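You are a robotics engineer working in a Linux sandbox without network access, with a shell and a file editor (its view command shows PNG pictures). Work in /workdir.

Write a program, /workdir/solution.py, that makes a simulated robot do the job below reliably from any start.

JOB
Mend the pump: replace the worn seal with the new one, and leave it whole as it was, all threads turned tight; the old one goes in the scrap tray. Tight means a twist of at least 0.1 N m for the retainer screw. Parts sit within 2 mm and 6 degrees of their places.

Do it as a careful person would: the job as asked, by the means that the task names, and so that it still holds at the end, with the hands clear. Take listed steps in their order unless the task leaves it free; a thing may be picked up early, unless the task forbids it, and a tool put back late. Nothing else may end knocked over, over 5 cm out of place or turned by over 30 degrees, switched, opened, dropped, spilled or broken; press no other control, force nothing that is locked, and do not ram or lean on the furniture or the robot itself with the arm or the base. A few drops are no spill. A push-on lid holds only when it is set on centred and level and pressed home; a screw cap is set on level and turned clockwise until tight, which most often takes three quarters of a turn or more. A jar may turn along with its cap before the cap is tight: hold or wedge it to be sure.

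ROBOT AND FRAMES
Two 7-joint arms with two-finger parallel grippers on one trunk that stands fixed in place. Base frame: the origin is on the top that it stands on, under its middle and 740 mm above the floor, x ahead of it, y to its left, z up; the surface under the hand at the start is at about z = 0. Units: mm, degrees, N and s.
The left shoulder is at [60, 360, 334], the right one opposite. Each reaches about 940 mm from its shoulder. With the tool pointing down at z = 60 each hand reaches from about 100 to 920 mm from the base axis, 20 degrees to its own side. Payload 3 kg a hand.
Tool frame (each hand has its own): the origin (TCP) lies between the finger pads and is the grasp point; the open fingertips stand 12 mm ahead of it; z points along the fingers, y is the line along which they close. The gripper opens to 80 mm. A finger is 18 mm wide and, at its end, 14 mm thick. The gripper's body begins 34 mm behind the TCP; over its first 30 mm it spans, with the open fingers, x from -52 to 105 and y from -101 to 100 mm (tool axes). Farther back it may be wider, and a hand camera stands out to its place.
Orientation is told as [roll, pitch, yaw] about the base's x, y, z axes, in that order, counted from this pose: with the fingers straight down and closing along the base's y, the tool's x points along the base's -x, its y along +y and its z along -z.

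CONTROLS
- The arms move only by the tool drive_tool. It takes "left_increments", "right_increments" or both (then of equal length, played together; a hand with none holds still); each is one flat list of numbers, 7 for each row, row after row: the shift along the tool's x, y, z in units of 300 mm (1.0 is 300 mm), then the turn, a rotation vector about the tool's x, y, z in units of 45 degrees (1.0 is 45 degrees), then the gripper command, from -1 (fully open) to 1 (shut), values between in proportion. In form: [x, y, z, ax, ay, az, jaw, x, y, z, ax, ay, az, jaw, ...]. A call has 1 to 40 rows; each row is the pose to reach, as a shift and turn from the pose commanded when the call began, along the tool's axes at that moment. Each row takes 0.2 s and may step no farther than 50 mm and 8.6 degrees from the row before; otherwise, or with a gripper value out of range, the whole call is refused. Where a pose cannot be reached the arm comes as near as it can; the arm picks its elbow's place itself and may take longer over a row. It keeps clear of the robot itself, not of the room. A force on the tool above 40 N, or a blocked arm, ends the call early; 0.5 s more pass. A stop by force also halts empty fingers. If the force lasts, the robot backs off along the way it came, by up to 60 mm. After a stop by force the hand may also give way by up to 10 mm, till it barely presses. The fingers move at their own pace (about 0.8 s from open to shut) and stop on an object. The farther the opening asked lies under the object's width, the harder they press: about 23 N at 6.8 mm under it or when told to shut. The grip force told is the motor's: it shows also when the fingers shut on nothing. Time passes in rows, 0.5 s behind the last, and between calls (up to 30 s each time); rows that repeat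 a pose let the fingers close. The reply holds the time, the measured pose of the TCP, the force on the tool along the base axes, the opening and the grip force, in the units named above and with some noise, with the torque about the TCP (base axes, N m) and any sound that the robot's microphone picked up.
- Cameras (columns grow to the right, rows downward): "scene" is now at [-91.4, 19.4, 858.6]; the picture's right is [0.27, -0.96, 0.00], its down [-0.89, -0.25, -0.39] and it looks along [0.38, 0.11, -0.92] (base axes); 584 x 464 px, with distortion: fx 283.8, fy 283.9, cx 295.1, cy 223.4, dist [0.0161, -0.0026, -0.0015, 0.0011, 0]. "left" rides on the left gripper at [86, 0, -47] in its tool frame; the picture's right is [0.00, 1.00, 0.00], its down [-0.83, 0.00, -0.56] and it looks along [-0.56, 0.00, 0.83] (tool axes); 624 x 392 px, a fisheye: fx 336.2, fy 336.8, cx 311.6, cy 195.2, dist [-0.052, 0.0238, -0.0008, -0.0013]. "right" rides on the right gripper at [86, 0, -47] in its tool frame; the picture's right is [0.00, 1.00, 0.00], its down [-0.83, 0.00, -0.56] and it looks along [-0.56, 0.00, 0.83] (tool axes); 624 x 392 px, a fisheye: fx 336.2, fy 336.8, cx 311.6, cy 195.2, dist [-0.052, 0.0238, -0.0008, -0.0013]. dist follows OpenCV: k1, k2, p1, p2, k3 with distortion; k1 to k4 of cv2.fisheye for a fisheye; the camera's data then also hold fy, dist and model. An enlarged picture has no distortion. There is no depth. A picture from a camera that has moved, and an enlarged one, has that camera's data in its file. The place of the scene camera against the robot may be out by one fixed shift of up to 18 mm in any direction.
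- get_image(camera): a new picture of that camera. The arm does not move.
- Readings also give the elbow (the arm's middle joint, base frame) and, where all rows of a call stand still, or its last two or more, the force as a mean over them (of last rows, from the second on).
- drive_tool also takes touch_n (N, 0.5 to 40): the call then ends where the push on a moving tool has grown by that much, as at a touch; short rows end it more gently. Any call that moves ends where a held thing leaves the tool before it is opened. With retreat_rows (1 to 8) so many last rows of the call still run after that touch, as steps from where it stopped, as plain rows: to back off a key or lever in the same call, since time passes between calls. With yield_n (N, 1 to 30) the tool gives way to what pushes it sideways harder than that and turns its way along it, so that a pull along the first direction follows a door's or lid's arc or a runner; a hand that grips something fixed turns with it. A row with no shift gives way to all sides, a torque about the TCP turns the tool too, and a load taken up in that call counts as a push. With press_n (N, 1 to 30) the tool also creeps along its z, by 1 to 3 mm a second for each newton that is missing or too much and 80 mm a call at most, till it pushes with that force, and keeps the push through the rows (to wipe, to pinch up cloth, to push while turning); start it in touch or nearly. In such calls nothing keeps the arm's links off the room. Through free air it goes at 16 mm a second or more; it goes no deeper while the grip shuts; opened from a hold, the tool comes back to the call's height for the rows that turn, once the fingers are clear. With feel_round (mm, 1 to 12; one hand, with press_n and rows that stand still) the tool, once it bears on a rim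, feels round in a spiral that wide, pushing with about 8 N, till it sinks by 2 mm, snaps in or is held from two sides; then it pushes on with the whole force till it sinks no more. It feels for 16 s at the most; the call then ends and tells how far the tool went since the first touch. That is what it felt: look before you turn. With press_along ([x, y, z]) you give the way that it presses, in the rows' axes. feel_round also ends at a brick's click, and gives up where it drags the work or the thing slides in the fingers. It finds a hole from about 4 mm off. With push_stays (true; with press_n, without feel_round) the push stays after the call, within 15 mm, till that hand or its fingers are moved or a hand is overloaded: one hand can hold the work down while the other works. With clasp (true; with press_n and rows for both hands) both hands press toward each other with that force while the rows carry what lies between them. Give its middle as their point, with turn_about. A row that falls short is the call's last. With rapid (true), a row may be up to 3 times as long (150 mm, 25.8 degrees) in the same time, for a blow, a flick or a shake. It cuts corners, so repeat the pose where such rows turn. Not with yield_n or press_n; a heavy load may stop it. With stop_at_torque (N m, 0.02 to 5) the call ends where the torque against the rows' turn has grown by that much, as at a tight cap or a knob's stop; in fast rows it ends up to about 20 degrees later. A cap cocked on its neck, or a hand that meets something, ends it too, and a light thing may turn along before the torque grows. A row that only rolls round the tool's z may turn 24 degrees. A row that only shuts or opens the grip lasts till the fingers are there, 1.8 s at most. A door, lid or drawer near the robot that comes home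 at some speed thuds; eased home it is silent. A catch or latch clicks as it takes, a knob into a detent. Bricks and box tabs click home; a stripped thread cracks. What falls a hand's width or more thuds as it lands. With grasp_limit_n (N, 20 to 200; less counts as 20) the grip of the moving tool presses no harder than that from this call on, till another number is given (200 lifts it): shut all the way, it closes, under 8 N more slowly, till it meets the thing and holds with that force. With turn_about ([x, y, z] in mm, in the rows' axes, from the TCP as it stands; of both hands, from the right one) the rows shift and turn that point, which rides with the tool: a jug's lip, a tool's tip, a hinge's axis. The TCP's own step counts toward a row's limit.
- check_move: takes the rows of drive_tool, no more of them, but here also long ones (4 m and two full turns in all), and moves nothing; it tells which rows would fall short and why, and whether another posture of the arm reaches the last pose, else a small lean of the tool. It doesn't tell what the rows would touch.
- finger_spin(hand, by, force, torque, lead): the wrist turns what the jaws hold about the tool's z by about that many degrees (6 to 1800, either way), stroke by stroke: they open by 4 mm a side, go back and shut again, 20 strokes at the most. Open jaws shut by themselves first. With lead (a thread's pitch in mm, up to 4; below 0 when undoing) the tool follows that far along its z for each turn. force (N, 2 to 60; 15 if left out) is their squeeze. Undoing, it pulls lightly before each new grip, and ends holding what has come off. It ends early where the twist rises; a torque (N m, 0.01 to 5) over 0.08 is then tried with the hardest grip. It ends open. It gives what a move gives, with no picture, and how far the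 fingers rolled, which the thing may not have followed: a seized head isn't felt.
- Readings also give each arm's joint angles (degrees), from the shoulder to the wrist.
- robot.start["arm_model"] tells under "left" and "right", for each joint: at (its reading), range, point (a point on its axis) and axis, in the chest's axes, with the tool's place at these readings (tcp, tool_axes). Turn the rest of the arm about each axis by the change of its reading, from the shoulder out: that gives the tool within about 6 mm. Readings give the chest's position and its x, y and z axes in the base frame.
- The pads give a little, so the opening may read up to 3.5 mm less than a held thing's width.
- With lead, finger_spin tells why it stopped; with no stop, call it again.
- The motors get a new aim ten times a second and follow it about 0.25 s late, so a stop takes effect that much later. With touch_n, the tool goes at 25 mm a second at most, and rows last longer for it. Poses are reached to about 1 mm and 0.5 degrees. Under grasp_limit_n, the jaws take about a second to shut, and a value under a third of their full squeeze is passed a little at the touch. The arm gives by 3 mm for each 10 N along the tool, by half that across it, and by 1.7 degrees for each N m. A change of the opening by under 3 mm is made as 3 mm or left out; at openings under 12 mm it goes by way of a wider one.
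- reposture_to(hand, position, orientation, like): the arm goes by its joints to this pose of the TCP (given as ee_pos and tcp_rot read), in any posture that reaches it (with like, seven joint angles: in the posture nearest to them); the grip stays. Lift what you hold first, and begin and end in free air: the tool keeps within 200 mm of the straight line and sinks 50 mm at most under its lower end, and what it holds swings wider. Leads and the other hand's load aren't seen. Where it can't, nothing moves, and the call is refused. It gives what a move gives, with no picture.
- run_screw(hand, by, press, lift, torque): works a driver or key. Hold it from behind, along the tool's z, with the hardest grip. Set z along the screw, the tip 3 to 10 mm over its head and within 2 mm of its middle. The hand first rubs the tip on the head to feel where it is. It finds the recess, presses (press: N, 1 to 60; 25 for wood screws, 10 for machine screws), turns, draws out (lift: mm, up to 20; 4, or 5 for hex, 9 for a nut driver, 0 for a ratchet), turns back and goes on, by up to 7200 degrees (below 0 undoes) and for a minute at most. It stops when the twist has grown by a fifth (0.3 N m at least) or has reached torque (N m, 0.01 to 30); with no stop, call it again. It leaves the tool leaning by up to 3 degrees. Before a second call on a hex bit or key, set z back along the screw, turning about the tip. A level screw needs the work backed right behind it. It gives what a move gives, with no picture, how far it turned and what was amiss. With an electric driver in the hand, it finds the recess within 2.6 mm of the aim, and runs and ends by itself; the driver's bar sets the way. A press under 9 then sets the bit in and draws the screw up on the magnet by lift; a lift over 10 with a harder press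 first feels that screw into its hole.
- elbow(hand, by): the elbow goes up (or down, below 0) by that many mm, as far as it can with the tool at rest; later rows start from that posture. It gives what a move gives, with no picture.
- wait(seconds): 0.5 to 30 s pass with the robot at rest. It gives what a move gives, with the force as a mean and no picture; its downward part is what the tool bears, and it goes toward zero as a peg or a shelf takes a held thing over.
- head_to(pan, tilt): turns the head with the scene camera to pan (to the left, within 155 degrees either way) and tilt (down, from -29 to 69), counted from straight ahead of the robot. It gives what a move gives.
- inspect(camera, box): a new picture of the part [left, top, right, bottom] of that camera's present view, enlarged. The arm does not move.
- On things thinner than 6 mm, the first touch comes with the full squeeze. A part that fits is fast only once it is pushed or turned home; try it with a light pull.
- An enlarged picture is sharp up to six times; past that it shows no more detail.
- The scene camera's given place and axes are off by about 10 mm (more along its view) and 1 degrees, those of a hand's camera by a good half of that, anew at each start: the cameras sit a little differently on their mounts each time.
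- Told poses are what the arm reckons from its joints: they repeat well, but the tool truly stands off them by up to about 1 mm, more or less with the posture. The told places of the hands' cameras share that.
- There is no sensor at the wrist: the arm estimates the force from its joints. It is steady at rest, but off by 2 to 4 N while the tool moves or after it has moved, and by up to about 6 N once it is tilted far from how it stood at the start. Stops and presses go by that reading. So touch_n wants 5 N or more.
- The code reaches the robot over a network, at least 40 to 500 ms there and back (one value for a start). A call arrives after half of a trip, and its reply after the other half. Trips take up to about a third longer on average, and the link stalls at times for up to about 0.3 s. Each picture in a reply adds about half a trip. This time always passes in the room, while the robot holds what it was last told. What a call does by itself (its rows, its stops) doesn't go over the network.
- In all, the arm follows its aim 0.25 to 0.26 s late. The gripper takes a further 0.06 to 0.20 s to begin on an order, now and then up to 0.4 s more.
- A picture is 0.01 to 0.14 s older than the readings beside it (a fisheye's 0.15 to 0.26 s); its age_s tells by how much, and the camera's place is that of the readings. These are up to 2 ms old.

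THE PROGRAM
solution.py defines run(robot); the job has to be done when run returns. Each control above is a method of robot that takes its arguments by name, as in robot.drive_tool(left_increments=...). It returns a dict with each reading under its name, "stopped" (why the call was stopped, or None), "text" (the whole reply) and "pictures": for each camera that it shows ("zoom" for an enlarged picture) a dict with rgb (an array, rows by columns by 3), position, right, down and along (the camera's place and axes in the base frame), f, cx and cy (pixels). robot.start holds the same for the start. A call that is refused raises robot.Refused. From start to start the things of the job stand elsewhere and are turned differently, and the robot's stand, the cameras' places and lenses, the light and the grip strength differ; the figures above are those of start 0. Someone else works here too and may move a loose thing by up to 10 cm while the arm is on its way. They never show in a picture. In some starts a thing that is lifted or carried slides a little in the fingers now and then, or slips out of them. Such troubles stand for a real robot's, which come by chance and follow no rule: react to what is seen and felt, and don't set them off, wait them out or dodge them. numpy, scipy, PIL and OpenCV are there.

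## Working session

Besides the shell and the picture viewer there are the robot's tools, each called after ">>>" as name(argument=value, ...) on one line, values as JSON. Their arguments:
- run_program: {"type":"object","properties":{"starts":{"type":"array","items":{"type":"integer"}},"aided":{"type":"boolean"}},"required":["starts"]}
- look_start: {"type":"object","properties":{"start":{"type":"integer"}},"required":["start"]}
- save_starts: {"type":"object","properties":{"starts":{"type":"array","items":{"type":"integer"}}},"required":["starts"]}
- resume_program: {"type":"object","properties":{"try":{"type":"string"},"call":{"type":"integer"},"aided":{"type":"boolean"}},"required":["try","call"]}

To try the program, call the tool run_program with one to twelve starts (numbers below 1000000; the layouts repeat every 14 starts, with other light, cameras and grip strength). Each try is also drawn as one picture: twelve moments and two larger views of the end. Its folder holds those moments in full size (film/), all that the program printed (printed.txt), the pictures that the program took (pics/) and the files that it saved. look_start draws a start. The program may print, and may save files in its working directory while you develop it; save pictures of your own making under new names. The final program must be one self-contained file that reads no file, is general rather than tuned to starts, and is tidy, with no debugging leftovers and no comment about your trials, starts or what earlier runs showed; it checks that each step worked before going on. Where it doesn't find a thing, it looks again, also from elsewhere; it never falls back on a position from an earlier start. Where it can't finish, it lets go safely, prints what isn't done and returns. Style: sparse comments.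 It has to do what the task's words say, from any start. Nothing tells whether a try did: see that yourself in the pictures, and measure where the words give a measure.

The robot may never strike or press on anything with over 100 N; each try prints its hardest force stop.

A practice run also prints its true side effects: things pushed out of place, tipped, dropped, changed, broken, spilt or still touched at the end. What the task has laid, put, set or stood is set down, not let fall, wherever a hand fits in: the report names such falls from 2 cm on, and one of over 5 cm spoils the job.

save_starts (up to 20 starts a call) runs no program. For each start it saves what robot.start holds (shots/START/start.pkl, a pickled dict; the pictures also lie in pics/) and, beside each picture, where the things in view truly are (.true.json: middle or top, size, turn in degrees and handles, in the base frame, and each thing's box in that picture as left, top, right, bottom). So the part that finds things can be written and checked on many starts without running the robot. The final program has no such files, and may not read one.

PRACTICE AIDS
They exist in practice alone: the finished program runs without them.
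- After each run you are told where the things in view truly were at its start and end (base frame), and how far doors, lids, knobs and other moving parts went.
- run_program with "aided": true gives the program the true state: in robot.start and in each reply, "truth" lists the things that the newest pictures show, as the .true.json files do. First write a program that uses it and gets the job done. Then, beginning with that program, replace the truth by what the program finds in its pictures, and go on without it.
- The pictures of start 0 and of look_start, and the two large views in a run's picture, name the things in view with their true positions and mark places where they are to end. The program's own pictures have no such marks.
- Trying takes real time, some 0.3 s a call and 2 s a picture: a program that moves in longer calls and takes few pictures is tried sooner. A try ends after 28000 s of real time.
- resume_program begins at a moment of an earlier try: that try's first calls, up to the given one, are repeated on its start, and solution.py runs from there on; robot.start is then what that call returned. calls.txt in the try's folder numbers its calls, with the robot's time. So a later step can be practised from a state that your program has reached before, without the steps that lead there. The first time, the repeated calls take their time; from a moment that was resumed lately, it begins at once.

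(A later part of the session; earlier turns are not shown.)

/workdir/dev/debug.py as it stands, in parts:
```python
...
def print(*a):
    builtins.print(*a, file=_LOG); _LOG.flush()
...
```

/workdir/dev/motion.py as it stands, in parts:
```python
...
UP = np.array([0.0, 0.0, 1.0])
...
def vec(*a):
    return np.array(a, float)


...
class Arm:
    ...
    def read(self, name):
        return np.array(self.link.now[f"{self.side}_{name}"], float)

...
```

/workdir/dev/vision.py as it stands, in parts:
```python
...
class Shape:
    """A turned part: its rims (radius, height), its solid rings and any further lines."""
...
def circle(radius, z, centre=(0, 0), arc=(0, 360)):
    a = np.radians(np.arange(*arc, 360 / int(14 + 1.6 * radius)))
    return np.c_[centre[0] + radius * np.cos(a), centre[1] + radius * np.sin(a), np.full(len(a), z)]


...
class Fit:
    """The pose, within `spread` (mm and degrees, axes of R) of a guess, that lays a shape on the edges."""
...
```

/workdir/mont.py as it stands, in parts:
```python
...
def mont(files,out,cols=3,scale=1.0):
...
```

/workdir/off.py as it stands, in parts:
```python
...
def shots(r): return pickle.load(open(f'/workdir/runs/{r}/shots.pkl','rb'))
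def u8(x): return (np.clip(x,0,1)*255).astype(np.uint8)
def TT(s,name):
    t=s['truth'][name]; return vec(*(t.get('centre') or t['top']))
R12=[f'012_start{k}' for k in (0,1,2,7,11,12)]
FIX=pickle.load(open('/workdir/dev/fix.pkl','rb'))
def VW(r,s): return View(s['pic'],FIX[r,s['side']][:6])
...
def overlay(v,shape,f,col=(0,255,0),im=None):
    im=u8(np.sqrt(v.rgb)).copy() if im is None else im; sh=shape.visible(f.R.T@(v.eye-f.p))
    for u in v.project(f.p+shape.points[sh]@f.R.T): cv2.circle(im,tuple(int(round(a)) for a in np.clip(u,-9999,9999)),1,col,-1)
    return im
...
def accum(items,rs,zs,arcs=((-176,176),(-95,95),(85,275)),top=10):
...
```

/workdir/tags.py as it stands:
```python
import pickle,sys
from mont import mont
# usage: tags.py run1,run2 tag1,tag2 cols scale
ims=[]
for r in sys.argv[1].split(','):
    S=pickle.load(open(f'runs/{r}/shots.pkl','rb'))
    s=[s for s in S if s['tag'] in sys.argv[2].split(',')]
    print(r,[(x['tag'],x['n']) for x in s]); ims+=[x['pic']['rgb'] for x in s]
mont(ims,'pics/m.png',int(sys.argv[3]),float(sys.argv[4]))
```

```bash
cd /workdir && cat mont.py && python3 - <<'E'
import pickle
from mont import mont
ims=[]
for k in (0,2,5,12):
    s=pickle.load(open(f'shots/{k}/start.pkl','rb'))
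    ims+=[s['pictures'][c]['rgb'] for c in ('scene','left','right')]
    print(k,s['left_ee_pos'],s['right_ee_pos'],s['head pan, tilt'], s['left_tcp_rot'], s['right_tcp_rot'])
mont(ims,'pics/m.png',3,1.0)
E
```

```text
import sys
from PIL import Image, ImageDraw
def mont(files,out,cols=3,scale=1.0):
    ims=[Image.open(f).convert('RGB') if isinstance(f,str) else Image.fromarray(f) for f in files]
    if scale!=1: ims=[i.resize((int(i.width*scale),int(i.height*scale)),Image.LANCZOS) for i in ims]
    w=max(i.width for i in ims);h=max(i.height for i in ims)
    cols=min(cols,len(ims))
    rows=(len(ims)+cols-1)//cols
    W=Image.new('RGB',(w*cols,h*rows))
    d=ImageDraw.Draw(W)
    for k,i in enumerate(ims):
        W.paste(i,(k%cols*w,k//cols*h))
        if isinstance(files[k],str): d.text((k%cols*w+3,k//cols*h+3),files[k].replace('runs/','').replace('/pics',''),fill=(255,255,0))
    W.save(out)
if __name__=='__main__':
    mont(sys.argv[4:],sys.argv[1],int(sys.argv[2]),float(sys.argv[3]))
0 [610.1, 323.4, 350.8] [573.6, -199.8, 351.3] [15.8, 66.9] [0.0, 0.0, 0.0] [0.0, 0.0, 0.0]
2 [528.1, 185.8, 312.5] [566.7, -384.1, 362.5] [14.6, 66.8] [0.0, -0.1, -0.1] [0.0, 0.0, 0.0]
5 [478.8, 246.8, 374.3] [570.7, -188.6, 378.1] [16.0, 66.4] [0.0, -0.1, 0.0] [0.0, 0.0, 0.0]
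12 [495.2, 186.9, 379.6] [573.0, -360.0, 379.3] [19.0, 60.3] [0.0, 0.0, -0.1] [0.0, 0.0, 0.0]
```

View /workdir/pics/m.png

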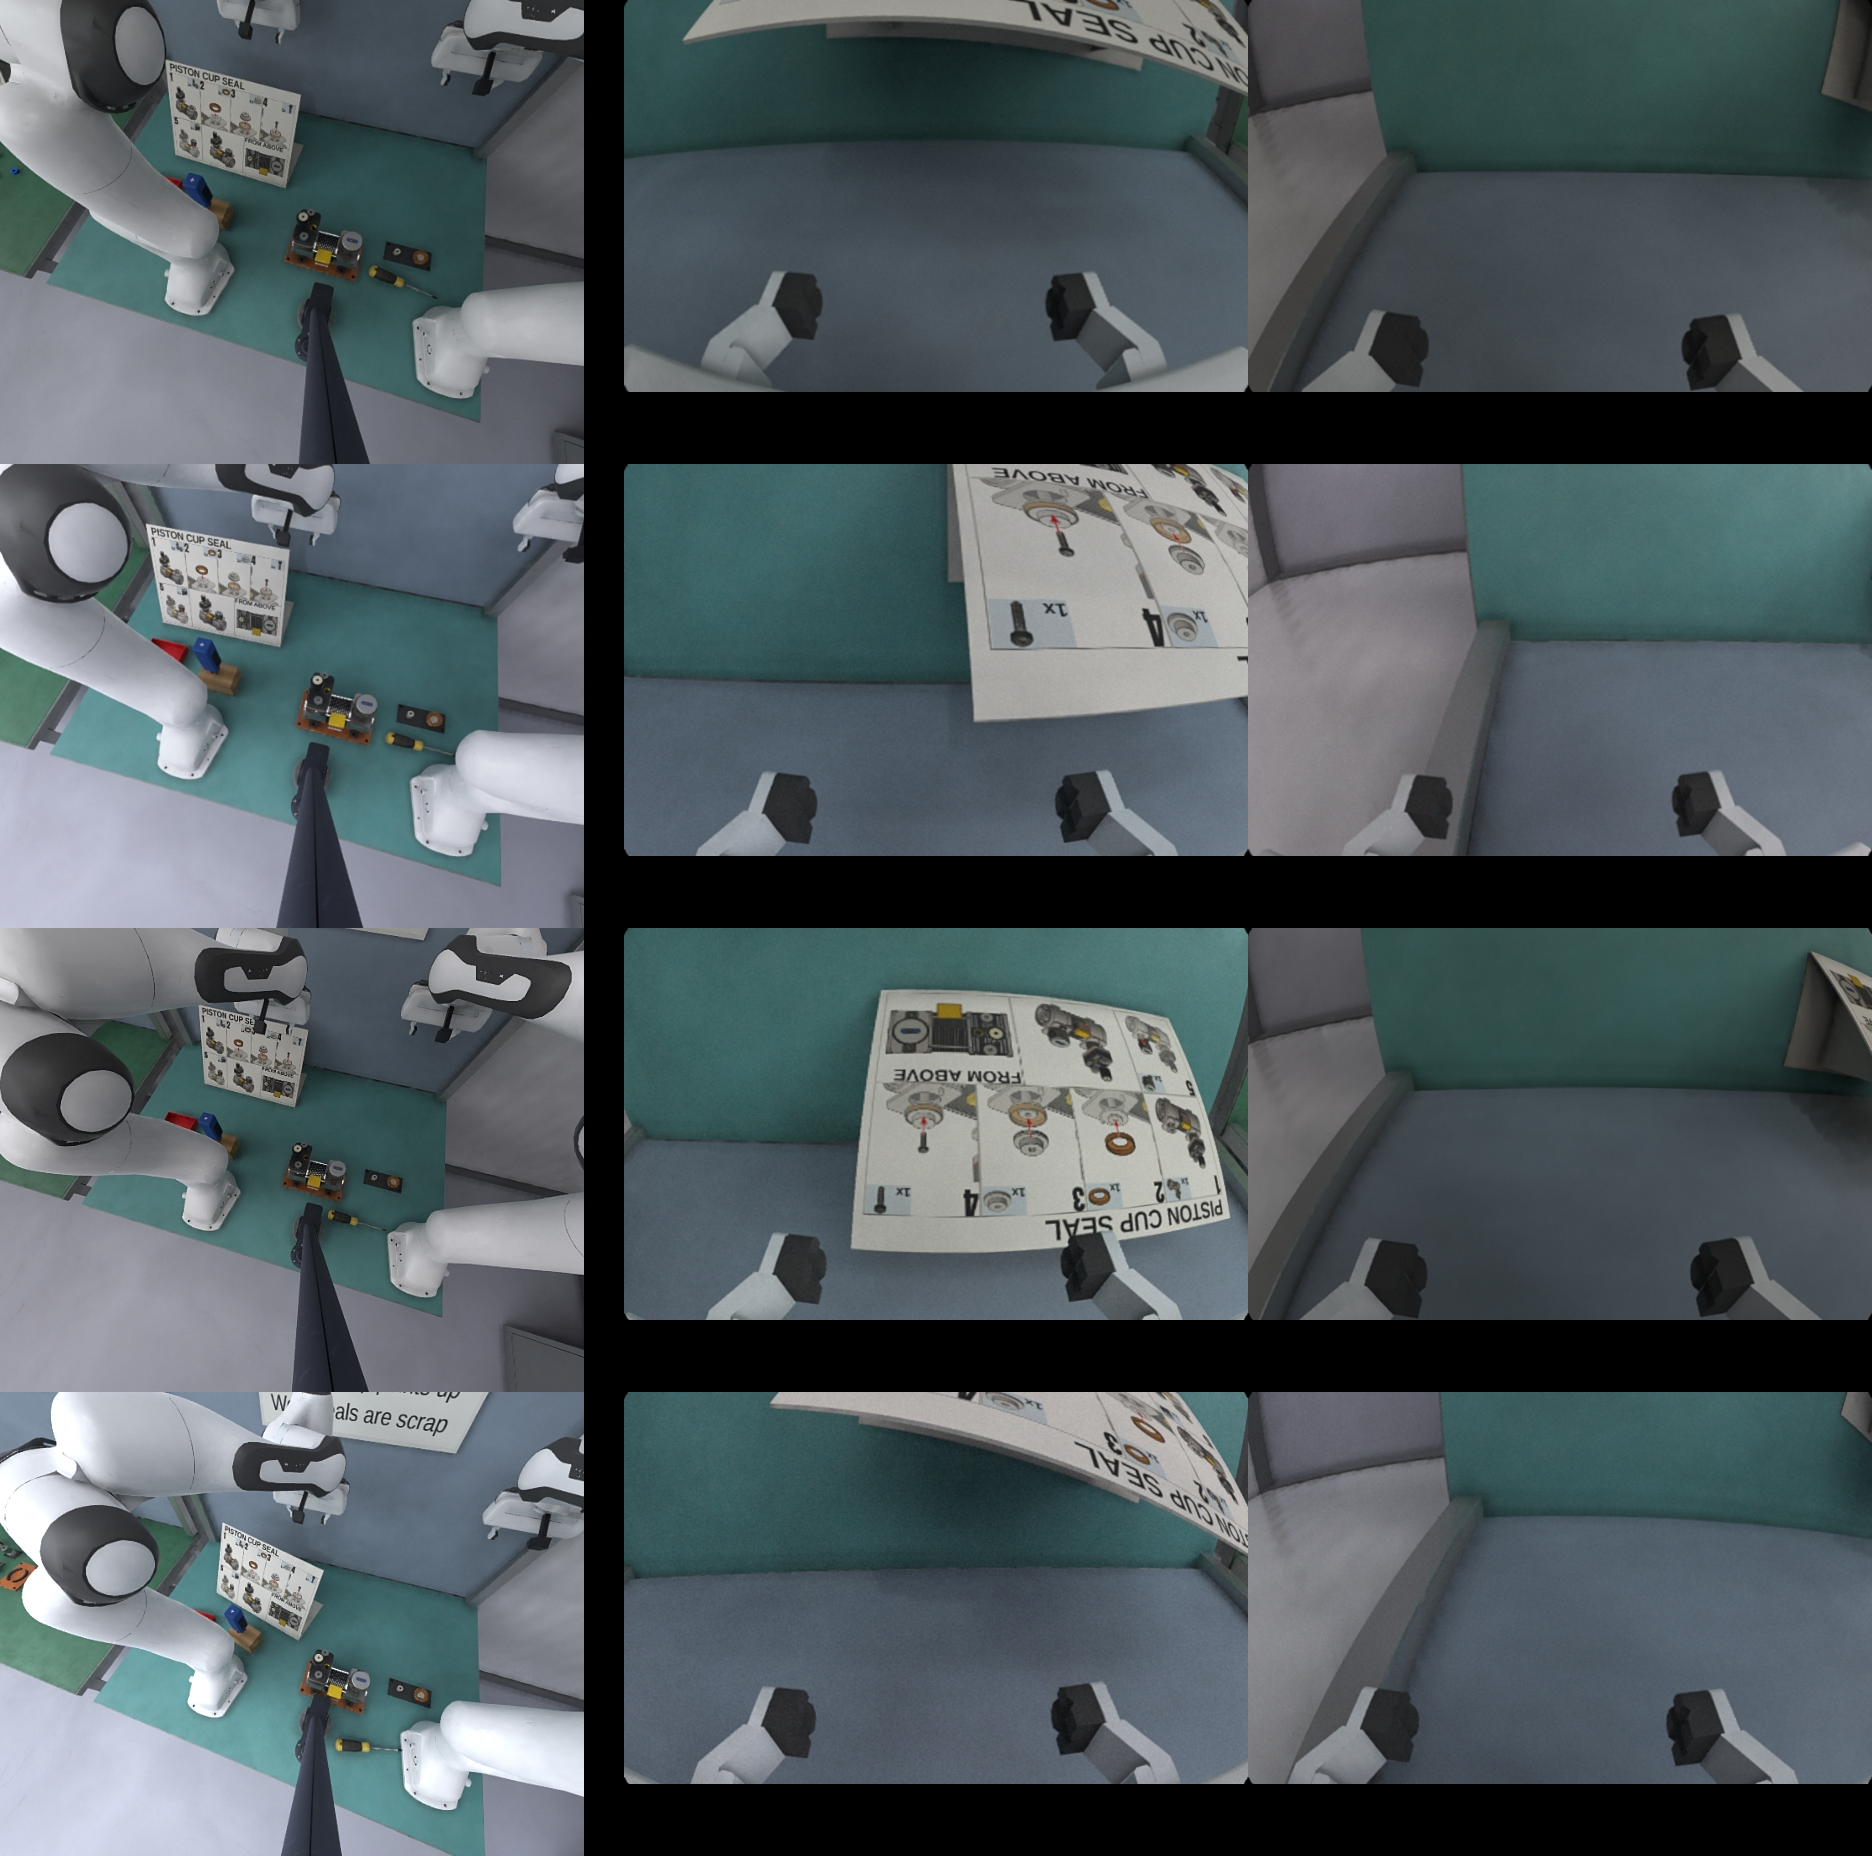

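```bash
cd /workdir && python3 - <<'E'
import pickle
S=pickle.load(open('runs/017_start101/shots.pkl','rb'))
print([(s['tag'],s['pic']['rgb'].shape[:2]) for s in S])
print({k:v for k,v in S[0]['pic'].items() if k!='rgb'})
print({k:v for k,v in S[1]['pic'].items() if k!='rgb'})
for k,v in S[-1]['truth'].items(): print(k,{a:b for a,b in v.items() if a not in('name','box')})
E
python3 tags.py 017_start101 drv_wide,drv_near,drv_up,tip,drv_held,aim0,aim,ran,after 4 0.65; sed -n 1,60p dev/x.py | cut -c1-220
```

```text
[('cyl_wide', (392, 624)), ('cyl_near', (624, 624)), ('cyl_up', (624, 624)), ('stack', (624, 624)), ('drv_wide', (392, 624)), ('drv_near', (624, 624)), ('drv_up', (624, 624)), ('tip', (624, 624)), ('drv_held', (392, 624)), ('aim0', (624, 624)), ('aim', (624, 624)), ('ran', (624, 624)), ('after', (624, 624)), ('ret_near', (624, 624)), ('ret_grip', (624, 624)), ('ret_free', (624, 624)), ('ret_up', (624, 624)), ('ret_down', (624, 624)), ('worn_wide', (392, 624)), ('worn_near', (624, 624)), ('worn_up', (624, 624)), ('tray_wide', (392, 624)), ('tray_near', (392, 624)), ('tray_done', (392, 624)), ('bare', (624, 624)), ('new_wide', (392, 624)), ('new_near', (624, 624)), ('new_up', (624, 624)), ('new_over', (624, 624)), ('new_set', (624, 624)), ('ret2_wide', (392, 624)), ('ret2_near', (624, 624)), ('ret2_up', (624, 624)), ('ret_over', (624, 624)), ('ret_set', (624, 624)), ('bar_far', (392, 624)), ('bar_zoom', (624, 624)), ('bar_in', (392, 624)), ('bar_done', (624, 624)), ('tip', (624, 624)), ('drv_held', (392, 624)), ('aim0', (624, 624)), ('aim', (624, 624)), ('ran', (624, 624)), ('after', (624, 624)), ('bar_far', (392, 624)), ('bar_zoom', (624, 624)), ('bar_in', (392, 624)), ('bar_done', (624, 624)), ('block', (624, 624)), ('block2', (624, 624)), ('drv_back', (392, 624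)), ('cyl2_wide', (392, 624)), ('cyl2_near', (624, 624)), ('cyl2_up', (624, 624)), ('cyl_over', (624, 624)), ('cyl_set', (624, 624)), ('end', (392, 624))]
{'position': array([ 233. , -113.7,  288.9]), 'right': array([-8.639e-01, -5.035e-01, -6.000e-04]), 'down': array([-0.4173,  0.7153,  0.5605]), 'along': array([-0.2818,  0.4845, -0.8281]), 'f': 336.2, 'cx': 311.6, 'cy': 195.2, 'fy': 336.8, 'dist': array([-0.052 ,  0.0238, -0.0008, -0.0013]), 'model': 'fisheye', 'age_s': 0.207}
{'position': array([ 232.3, -113.4,  234. ]), 'right': array([-0.869 , -0.4948,  0.0083]), 'down': array([-0.4049,  0.7206,  0.5629]), 'along': array([-0.2845,  0.4858, -0.8265]), 'f': 732.0, 'cx': 316.4, 'cy': 208.3, 'age_s': 0.206}
new seal {'centre': [190.0, -40.0, 134.0], 'size': [43.0, 43.0, 8.0], 'yaw': -156.0, 'tilt': 0, 'foot_top_z': [130.0, 138.0]}
finned cylinder {'centre': [190.0, -40.0, 134.0], 'size': [57.0, 86.0, 48.0], 'yaw': -90.0, 'tilt': 0, 'foot_top_z': [110.0, 158.0]}
scrap tray {'top': [250.0, 600.0, 4.0], 'size': [78.0, 108.0], 'yaw': 180.0}
cup seal leaflet {'centre': [492.0, 430.0, 133.0], 'size': [420.0, 193.0, 265.0], 'yaw': -96.0, 'tilt': 0, 'foot_top_z': [0.0, 265.0]}
electric cross screwdriver {'centre': [211.0, 391.0, 159.0], 'size': [42.0, 42.0, 134.0], 'yaw': -90.0, 'tilt': 1, 'foot_top_z': [92.0, 226.0]}
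way bar (green end pushed in: it drives in; red: o {'centre': [215.0, 391.0, 108.0], 'moves': 'slides', 'axis': [-1.0, 0.0, 0.02], 'now': -5.0, 'shut_open': [-5.0, 5.0]}
returned twin pump {'centre': [181.0, 20.0, 120.0], 'size': [188.0, 106.0, 215.0], 'yaw': -90.0, 'tilt': 0, 'foot_top_z': [12.0, 227.0]}
cross screwdriver {'centre': [180.0, -251.0, 15.0], 'size': [204.0, 34.0, 31.0], 'yaw': -89.0, 'tilt': 0, 'foot_top_z': [0.0, 31.0], 'handles': [[179.0, -194.0, 15.0]]}
tool block {'centre': [209.0, 391.0, 35.0], 'size': [105.0, 70.0, 70.0], 'yaw': -90.0, 'tilt': 0, 'foot_top_z': [0.0, 70.0]}
seal retainer {'centre': [190.0, -40.0, 139.0], 'size': [39.0, 39.0, 15.0], 'yaw': -91.0, 'tilt': 0, 'foot_top_z': [131.0, 146.0]}
worn seal {'centre': [255.0, 600.0, 8.0], 'size': [43.0, 43.0, 8.0], 'yaw': 147.0, 'tilt': 0, 'foot_top_z': [4.0, 12.0]}
retainer screw {'centre': [190.0, -40.0, 137.0], 'size': [11.0, 11.0, 26.0], 'yaw': -3.0, 'tilt': 0, 'foot_top_z': [124.0, 150.0]}
electric cross screwdriver shaft {'centre': [209.0, 391.0, 55.0], 'moves': 'turns', 'axis': [0.02, 0.0, 1.0], 'pivot': [208.0, 391.0, 6.0], 'now': 3779.6, 'shut_open': [0.0, 360.0]}
017_start101 [('drv_wide', 26), ('drv_near', 28), ('drv_up', 33), ('tip', 39), ('drv_held', 40), ('aim0', 42), ('aim', 45), ('ran', 50), ('after', 53), ('tip', 169), ('drv_held', 170), ('aim0', 172), ('aim', 175), ('ran', 181), ('after', 184)]
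def check(a,poses):
    p0,R0,rows=a.p,a.R,[]
    for p,R in poses: rows+=[*(R0.T@(p-p0)/300),*(Rot.from_matrix(R0.T@R).as_rotvec(degrees=True)/45),1-a.opening/40]
    return a.link("check_move",**{a.side+"_increments":[float(x) for x in rows]})["text"]
def main(link,L,Rt):
    C=at_height(T("finned cylinder"),0); W=frame(120); top=C+UP*154; TR=DBG["truth"]
    rng=np.random.default_rng(int(abs(L.p[1])*10))
    def ok(a,s,p):
        if s or np.linalg.norm(a.p-p)>6:
            say("!!!! carry stopped",DBG["n"],str(s)[:90],np.round(a.p-p)); wide(a,"lost"); link("wait",seconds=1); wide(a,"lost"); wide(a,"lost","scene"); raise Trouble("carry")
    def over(a,p,R,z):
        ok(a,a.follow([(at_height(a.p,max(z,a.p[2])),a.R),(at_height(p,max(z,p[2])),R),(p,R)]),p)
    def swing(a,*poses): ok(a,a.swing(*poses),poses[-1][0])
    def lower(a,p,R,steps=(12,6,3)):
        for d in steps: a.go(p+UP*d,R,step=5,rest=0)
    def held(a,w,name):
        if abs(a.gap-w)>4 or a.read("grasp_force")<2.5: say("!!!! not held",DBG["n"],name,a.gap); wide(a,"lost"); return False
        return True
    def take(name,dz,w,opening,lift,tag,rad,R=W,**grip):
        for k in range(3):
            L.opening=min(80,w+18); t0=T(name)
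            over(L,T(name)+UP*100-R[:,2]*dz,R,200); wide(L,tag+"_wide")
            L.go(T(name)+UP*45-R[:,2]*dz,R); zoom(L,T(name),rad,tag+"_near")
            if TR[name]["tilt"]>20: raise Trouble("tipped "+name)
            p=T(name)-R[:,2]*dz
            L.go(p+UP*4,R,step=12,rest=0); L.go(p,R,step=4,rest=0); L.settle(p,R,0.6,1)
            if np.linalg.norm(T(name)-t0)>3: say("!!!! moved",DBG["n"],name,T(name)-t0)
            L.grip(opening,**grip)
            s=L.rise(10,step=1.5,rest=0) or L.rise(lift-10,step=6)
            if s: say("!!!! lift",DBG["n"],name,s[:90])
            zoom(L,L.p-UP*(dz+10),rad+15,tag+"_up")
            if held(L,w,name): return
        raise Trouble(name)
    def put(p,dz,opening,R=W,z=200):
        over(L,p+UP*(dz+10),R,z)
        L.go(p+UP*(dz-4),R,step=1.5,touch_n=5,rest=0)
        L.grip(opening); L.rise(50,step=12)
    AWAY=(vec(480,-420,400),frame(35)); LW=L.pose_at([25,-25,0,125,0,80,0]); LP=(C+[20,0,280],W)
    swing(Rt,AWAY)
    swing(L,L.pose_at(MID),LP)
    CS,RS=C+[240,-130,0],C+[150,-20,0]
    take("finned cylinder",7,57,0,55,"cyl",48,grasp_limit_n=200)
    put(CS,31,80)
    over(L,C+UP*200,W,200); zoom(L,C+UP*138,32,"stack")
    L.rise(100); L.follow(L.joint_way(MID,PARK)); L.reposture(PARK)
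    Rt.follow([(vec(400,-150,380),frame(100)),(vec(280,60,350),frame(180)),(vec(250,260,330),frame(180))]); wide(Rt,"drv_wide")
    E="electric cross screwdriver"
    for k in range(3):
        D=at_height(T(E),0); G=frame(270+TR[E]["yaw"]); Rt.opening=80
        Rt.go(D+UP*275,G); zoom(Rt,D+UP*226,45,"drv_near")
        if np.linalg.norm(at_height(T(E),0)-D)>3: say("!!!! driver moved",T(E)-D)
        D=at_height(T(E),0); G=frame(270+TR[E]["yaw"])
        Rt.go(D+UP*240,G); Rt.go(D+UP*198,G,step=12); Rt.settle(D+UP*198,G,0.7,1)
        Rt.grip(0,grasp_limit_n=200)
        s=Rt.rise(80,step=8); zoom(Rt,Rt.p-UP*190,60,"drv_up")
        if s: say("!!!! lift",DBG["n"],E,s[:90])
        if held(Rt,42,E): break
        if TR[E]["tilt"]>20: raise Trouble("tipped driver")
    V=frame(90)
    Rt.straighten()
```

View /workdir/pics/m.png

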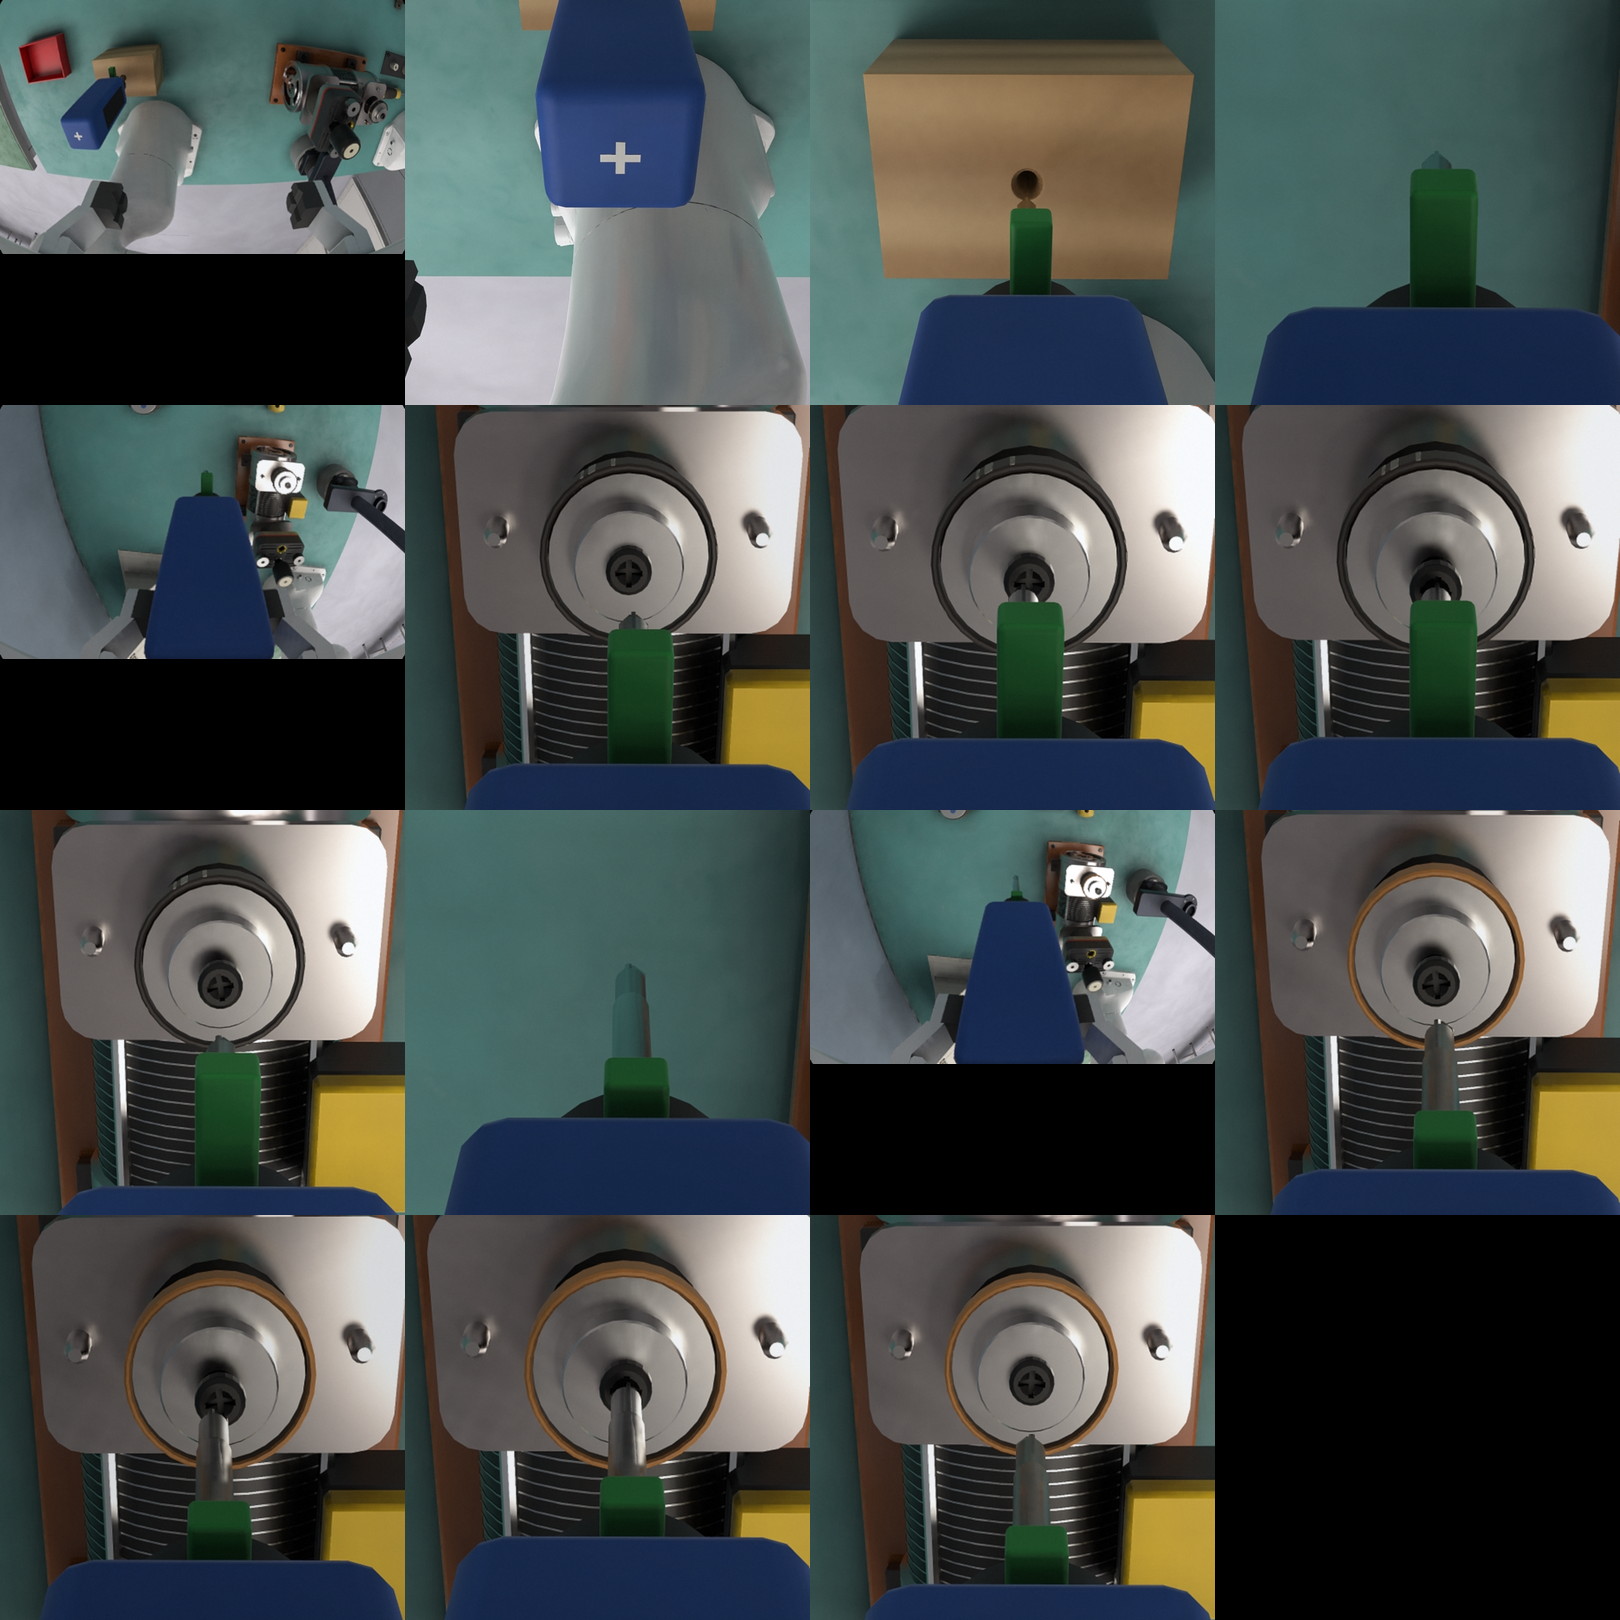

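```bash
cd /workdir && grep -l run_screw dev/*.py; grep -h -i "run_s" runs/*/printed.txt runs/*/log.txt | cut -c1-600 | head -5
cat > dev/shapes.py <<'E'


def stroke(a, b, count):
    return np.linspace(vec(*a), vec(*b), count)


REED = [circle(5, 48.4, (0, 10), (0, 180)), circle(5, 48.4, (0, -10), (180, 360)),
        stroke((5, -10, 48.4), (5, 10, 48.4), 24), stroke((-5, -10, 48.4), (-5, 10, 48.4), 24)]
FINS = [(28.5, z) for z in (17, 20.7, 22.8, 26.7, 28.8, 32.7, 34.8, 38.7)]
CYLINDER = Shape([(25, 48), (26, 47), (26, 42.2)] + FINS, [(0, 28.5, 17, 38.7), (0, 26, 0, 47), (0, 25, 0, 48)], REED)
PISTON = Shape([(10.1, 4.2), (11, 3.2), (3.8, 4.2), (2.8, 3.2)], [(3.8, 10.4, 0, 4.2), (3, 11, 0, 3.2)])
CUP = [(21.25, 8), (20.3, 8), (20.6, 0.3), (11.25, 2)]
WALL = [(20.4, 21.2, 4, 8), (19.9, 20.7, 0, 4), (11.3, 20.6, 0, 2)]
SEAL = Shape(CUP, WALL)
KNOB = [(12.6, 15), (19.35, 5.9), (19.1, 0.5)]
RETAINER = Shape(KNOB, [(0, 19.3, 0.6, 5.9), (0, 12.7, 0, 15)])
E
python3 - <<'E'
exec(open('off.py').read())
for r in R12:
    S=shots(r); print(r,FIX[r,'left'][6:]-TT(S[0],'finned cylinder')-[0,0,24.4]); 
    if r==R12[0]: print([s['tag'] for s in S])
    for tags,sh,name,h in ((('worn_near','worn_up'),SEAL,'worn seal',4),(('new_near','new_up','new_over','new_set'),SEAL,'new seal',4),(('ret_near','ret_up','ret_down','ret2_near','ret2_up','ret_over','ret_set'),RETAINER,'seal retainer',7.5)):
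        o=[]
        for s in S:
            if s['tag'] in tags:
                v=VW(r,s); p=TT(s,name)-UP*h
                f=Fit(v,sh,p,[5,5,5]); o.append(f"{s['tag']}{f.p-p}{f.score:.2f}")
        print('  ',' '.join(o))
E
```

```text
dev/e4.py
22 run_screw right t 180.9 [190.7, -40.5, 377.6] [-0.3, -0.4, 179.4] F [-0.4, -0.7, -3.1] T [-0.1, -0.07, 0.01] gap 41.5 44.3 q [-34, 77, 129, 142, -50, 101, -62] it comes no further out ['stops so far: 2, the hardest at 47 N', 'turned: 0.0', 'stopped: it comes no further out']
012_start0 [0.4 0.3 0.9]
['scene', 'cal', 'cal', 'cal', 'cal', 'cal', 'cal', 'cal', 'cal', 'cal', 'cal', 'cyl_wide', 'cyl_near', 'cyl_grip', 'cyl_up', 'stack', 'drv_wide', 'parked', 'drv_near', 'drv_grip', 'drv_up', 'tip', 'drv_held', 'aim', 'ran', 'after', 'ret_wide', 'ret_near', 'ret_grip', 'ret_up', 'ret_wide', 'ret_near', 'ret_grip', 'ret_up', 'ret_wide', 'ret_near', 'ret_grip', 'ret_up', 'ret_wide', 'ret_near', 'ret_grip', 'ret_up', 'ret_down', 'worn_wide', 'worn_near', 'worn_grip', 'worn_up', 'tray_wide', 'tray_near', 'tray_done', 'bare', 'new_wide', 'new_near', 'new_grip', 'new_up', 'new_over', 'new_set', 'ret2_wide', 'ret2_near', 'ret2_grip', 'ret2_up', 'ret_over', 'ret_set', 'bar_far', 'bar_in', 'bar_done', 'lost', 'lost']
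   worn_near[ 0.4 -0.3  1.3]0.64 worn_up[-0.4  1.3  0.1]0.64
   new_near[ 0.3 -0.6  1.4]0.82 new_up[ 1.  -0.8  0.9]0.76 new_over[ 1.2 -0.2  1.2]0.64 new_set[-0.7  1.  -0.5]0.69
   ret_near[0.4 0.6 0.6]0.81 ret_up[0.2 0.3 0.9]0.56 ret_near[0.2 0.8 0.5]0.83 ret_up[0.4 0.4 0.3]0.66 ret_near[0.3 0.2 0.7]0.78 ret_up[-0.1  0.5  1.1]0.53 ret_near[-0.5  0.6  0.4]0.78 ret_up[0.4 0.9 0.4]0.67 ret_down[-0.6  0.8  0. ]0.87 ret2_near[-0.4  0.7  0.2]0.87 ret2_up[-0.2  0.3 -0. ]0.69 ret_over[0.2 0.5 0.6]0.68 ret_set[-0.   0.6  0.7]0.84
012_start1 [-0.3  1.4  2.1]
   worn_near[ 0.6 -0.2  3.8]0.65 worn_up[ 0.3 -0.8  2.5]0.68
   new_near[ 0.4 -0.3  3.5]0.80 new_up[ 1.  -0.3  3. ]0.79 new_over[ 0.7 -0.5  2.1]0.59 new_set[ 1.1 -0.6  3.7]0.66
   ret_near[-0.3  0.9  2.4]0.77 ret_up[0.1 0.8 1.9]0.71 ret_down[-0.9  0.5  1.8]0.92 ret2_near[-0.8  0.4  2.1]0.93 ret2_up[-0.5  0.6  1.9]0.67 ret_over[0.4 1.1 2.4]0.61 ret_set[-0.6  0.6  2.5]0.82
012_start2 [-0.4  0.2  0.3]
   worn_near[ 0.4 -1.3  1.8]0.67 worn_up[-1.   0.6 -0.5]0.67
   new_near[ 0.4 -1.   2. ]0.80 new_up[ 0.2 -1.3  1.7]0.79 new_over[0. 0. 0.]0.00 new_set[0. 0. 0.]0.00
   ret_near[-0.1 -0.2  0.5]0.80 ret_up[-0.8 -0.4  0.8]0.69 ret_down[-1.   0.2 -0.1]0.92 ret2_near[-1.   0.1  0.2]0.92 ret2_up[-0.1 -0.5  0.9]0.71 ret_over[-0.3  0.1  1.1]0.62 ret_set[-0.2 -0.2  0.5]0.70
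012_start7 [ 0.5 -0.2  0.4]
   worn_near[ 1.  -1.2  1.8]0.68 worn_up[ 0.8  0.6 -0.6]0.61
   new_near[ 1.2 -0.9  1. ]0.82 new_up[ 1.  -1.   0.6]0.70 new_over[ 0.4  1.2 -0.5]0.61 new_set[ 1.  -0.9  1.6]0.69
   ret_near[ 0.5 -0.1  0.8]0.76 ret_up[0.2 0.2 0.2]0.60 ret_down[ 0.7 -0.5  0.2]0.87 ret2_near[ 0.8 -0.4 -0.3]0.87 ret2_up[ 0.6  0.2 -0.1]0.67 ret_over[-0.6  0.1  0.4]0.62 ret_set[1.  0.3 0.9]0.77
012_start11 [-0.8  0.3  0.4]
   worn_near[-1.4  1.6 -0.3]0.48 worn_up[-1.9  0.6 -0.4]0.44
   new_near[ 0.  -0.7  1.9]0.84 new_up[-0.2 -0.7  1.4]0.83 new_over[0. 0. 0.]0.00 new_set[0. 0. 0.]0.00
   ret_near[-1.   0.4  0.4]0.78 ret_up[-1.   1.   0.3]0.58 ret_near[-1.3  0.6  0.4]0.75 ret_up[-1.5  1.   0.2]0.55 ret_near[-0.8  0.   0.5]0.76 ret_up[-1.   0.8  0.3]0.56 ret_near[-0.8  0.6  0.6]0.76 ret_up[-1.2  0.7  0.4]0.58 ret_down[0. 0. 0.]0.00 ret2_near[-0.4  0.9  0.4]0.80 ret2_up[-1.6  1.6  0.1]0.65 ret_over[-1.2  0.4  0.1]0.62 ret_set[-0.4  0.6  0.8]0.83
012_start12 [-1.8  0.  -0.2]
   worn_near[-2.6  0.8 -0.2]0.63 worn_up[-1.1  0.2  0.1]0.65
   new_near[0. 0. 0.]0.00 new_up[0. 0. 0.]0.00 new_over[0. 0. 0.]0.00 new_set[0. 0. 0.]0.00
   ret_near[-1.8  0.   0.5]0.83 ret_up[-1.6  0.6  1.2]0.38 ret_down[-1.1 -0.4 -0.3]0.92 ret2_near[-1.4 -0.8  0.4]0.90 ret2_up[-2.1 -0.5  0.7]0.70 ret_over[-1.8  0.4  0.1]0.60 ret_set[-1.3 -0.4  0.5]0.65
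```

```bash
cd /workdir && python3 - <<'E'
exec(open('off.py').read())
for tag,name in (('worn_near','worn seal'),('new_near','new seal'),('new_set','new seal')):
    items=[];ims=[]
    for r in R12[:4]:
        S=shots(r); dz=FIX[r,'left'][8]-158.4
        for s in S:
            if s['tag']==tag:
                v=VW(r,s); p=TT(s,name)-UP*(4-dz)
                f=Fit(v,SEAL,p,[4,4,0])
                if f.score>0.3: items.append((v,f.p,f.R)); print(r,tag,f.p-p,round(f.score,2)); ims.append(overlay(v,SEAL,f))
    accum(items,np.arange(18,23,.1),np.arange(-2,10,.2),arcs=((-60,60),(120,240),(70,110),(-176,176)),top=6)
    if tag=='worn_near': I=[u8(np.sqrt(items[0][0].rgb))]
    else: I+=[u8(np.sqrt(items[0][0].rgb))]
mont(I,'pics/m.png',3,0.9)
E
```

```text
012_start0 worn_near [ 0.2 -0.1  0. ] 0.62
012_start1 worn_near [0.1 0.6 0. ] 0.6
012_start2 worn_near [-0.2 -0.6  0. ] 0.55
012_start7 worn_near [ 0.9 -0.2  0. ] 0.52
(-60, 60) 4 (20.80,8.8)0.82 (21.20,1.2)0.76 (19.80,7.2)0.65 (19.20,6.4)0.63 (20.20,9.0)0.59 (20.30,-2.0)0.58
(120, 240) 4 (20.60,8.6)0.73 (20.70,7.4)0.68 (22.50,5.8)0.66 (18.90,-1.0)0.47 (19.90,-2.0)0.47 (19.80,2.4)0.39
(70, 110) 4 (19.60,8.8)0.58 (20.80,9.2)0.52 (19.70,2.4)0.49 (19.50,3.0)0.49 (20.10,7.6)0.48 (20.40,5.2)0.46
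(-176, 176) 4 (20.70,8.6)0.68 (20.10,9.0)0.61 (20.30,7.8)0.61 (19.70,8.4)0.57 (21.20,8.0)0.55 (20.70,7.4)0.52
012_start0 new_near [ 0.1 -0.3  0. ] 0.77
012_start1 new_near [0.1 0.5 0. ] 0.67
012_start2 new_near [ 0.2 -0.3  0. ] 0.63
012_start7 new_near [ 0.9 -0.5  0. ] 0.73
(-60, 60) 4 (21.30,8.2)0.87 (20.80,8.6)0.85 (21.30,1.4)0.85 (19.70,8.2)0.74 (21.70,-2.0)0.12 (22.50,-0.4)0.12
(120, 240) 4 (20.70,8.6)0.81 (20.00,7.6)0.57 (21.60,6.2)0.55 (20.00,1.6)0.49 (19.10,-1.8)0.45 (18.00,-0.6)0.45
(70, 110) 4 (19.50,8.4)0.84 (21.20,8.2)0.76 (20.70,9.4)0.76 (20.10,8.8)0.69 (19.50,2.6)0.58 (21.30,6.2)0.57
(-176, 176) 4 (21.30,8.0)0.76 (20.80,8.6)0.73 (19.60,8.0)0.66 (20.10,9.2)0.66 (20.10,7.4)0.57 (21.00,0.6)0.49
012_start0 new_set [ 0.1 -0.3  0. ] 0.6
012_start1 new_set [0.9 0.4 0. ] 0.59
012_start7 new_set [ 0.7 -0.1  0. ] 0.56
(-60, 60) 3 (20.90,8.8)0.86 (21.30,1.2)0.75 (20.50,-1.2)0.73 (19.90,6.0)0.63 (20.10,9.0)0.61 (20.50,9.6)0.60
(120, 240) 3 (20.30,9.4)0.81 (19.40,8.4)0.74 (22.80,5.4)0.73 (20.00,8.6)0.70 (19.70,9.0)0.70 (20.40,8.0)0.70
(70, 110) 3 (19.40,8.4)0.85 (21.10,8.6)0.75 (21.00,3.8)0.54 (20.50,7.2)0.52 (19.70,1.4)0.51 (19.00,3.4)0.50
(-176, 176) 3 (20.90,8.8)0.76 (20.40,8.0)0.70 (19.90,8.8)0.63 (19.60,8.2)0.63 (20.30,9.4)0.62 (21.10,0.6)0.50
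```

View /workdir/pics/m.png

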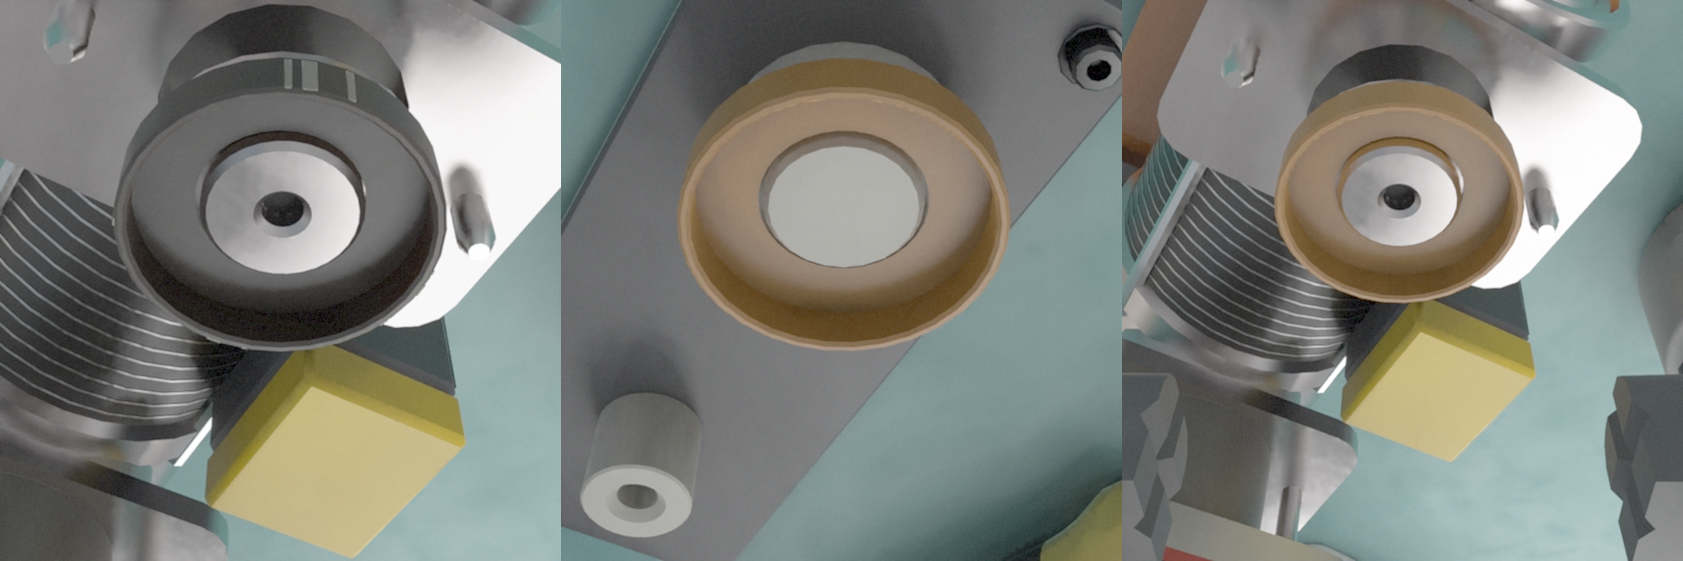

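>>> save_starts(starts=[14,16,17,18,20,23,25,26,39,40,77,101,505,1002,20003,300004,54,68,30,44])

```text
shots/14: start.pkl, pics/000_scene.true.json, pics/000_right.true.json, pics/000_left.true.json
shots/16: start.pkl, pics/000_scene.true.json, pics/000_right.true.json, pics/000_left.true.json
shots/17: start.pkl, pics/000_scene.true.json, pics/000_right.true.json, pics/000_left.true.json
shots/18: start.pkl, pics/000_scene.true.json, pics/000_right.true.json, pics/000_left.true.json
shots/20: start.pkl, pics/000_scene.true.json, pics/000_right.true.json, pics/000_left.true.json
shots/23: start.pkl, pics/000_scene.true.json, pics/000_right.true.json, pics/000_left.true.json
shots/25: start.pkl, pics/000_scene.true.json, pics/000_right.true.json, pics/000_left.true.json
shots/26: start.pkl, pics/000_scene.true.json, pics/000_right.true.json, pics/000_left.true.json
shots/39: start.pkl, pics/000_scene.true.json, pics/000_right.true.json, pics/000_left.true.json
shots/40: start.pkl, pics/000_scene.true.json, pics/000_right.true.json, pics/000_left.true.json
shots/77: start.pkl, pics/000_scene.true.json, pics/000_right.true.json, pics/000_left.true.json
shots/101: start.pkl, pics/000_scene.true.json, pics/000_right.true.json, pics/000_left.true.json
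shots/505: start.pkl, pics/000_scene.true.json, pics/000_right.true.json, pics/000_left.true.json
shots/1002: start.pkl, pics/000_scene.true.json, pics/000_right.true.json, pics/000_left.true.json
shots/20003: start.pkl, pics/000_scene.true.json, pics/000_right.true.json, pics/000_left.true.json
shots/300004: start.pkl, pics/000_scene.true.json, pics/000_right.true.json, pics/000_left.true.json
shots/54: start.pkl, pics/000_scene.true.json, pics/000_right.true.json, pics/000_left.true.json
shots/68: start.pkl, pics/000_scene.true.json, pics/000_right.true.json, pics/000_left.true.json
shots/30: start.pkl, pics/000_scene.true.json, pics/000_right.true.json, pics/000_left.true.json
shots/44: start.pkl, pics/000_scene.true.json, pics/000_right.true.json, pics/000_left.true.json
```

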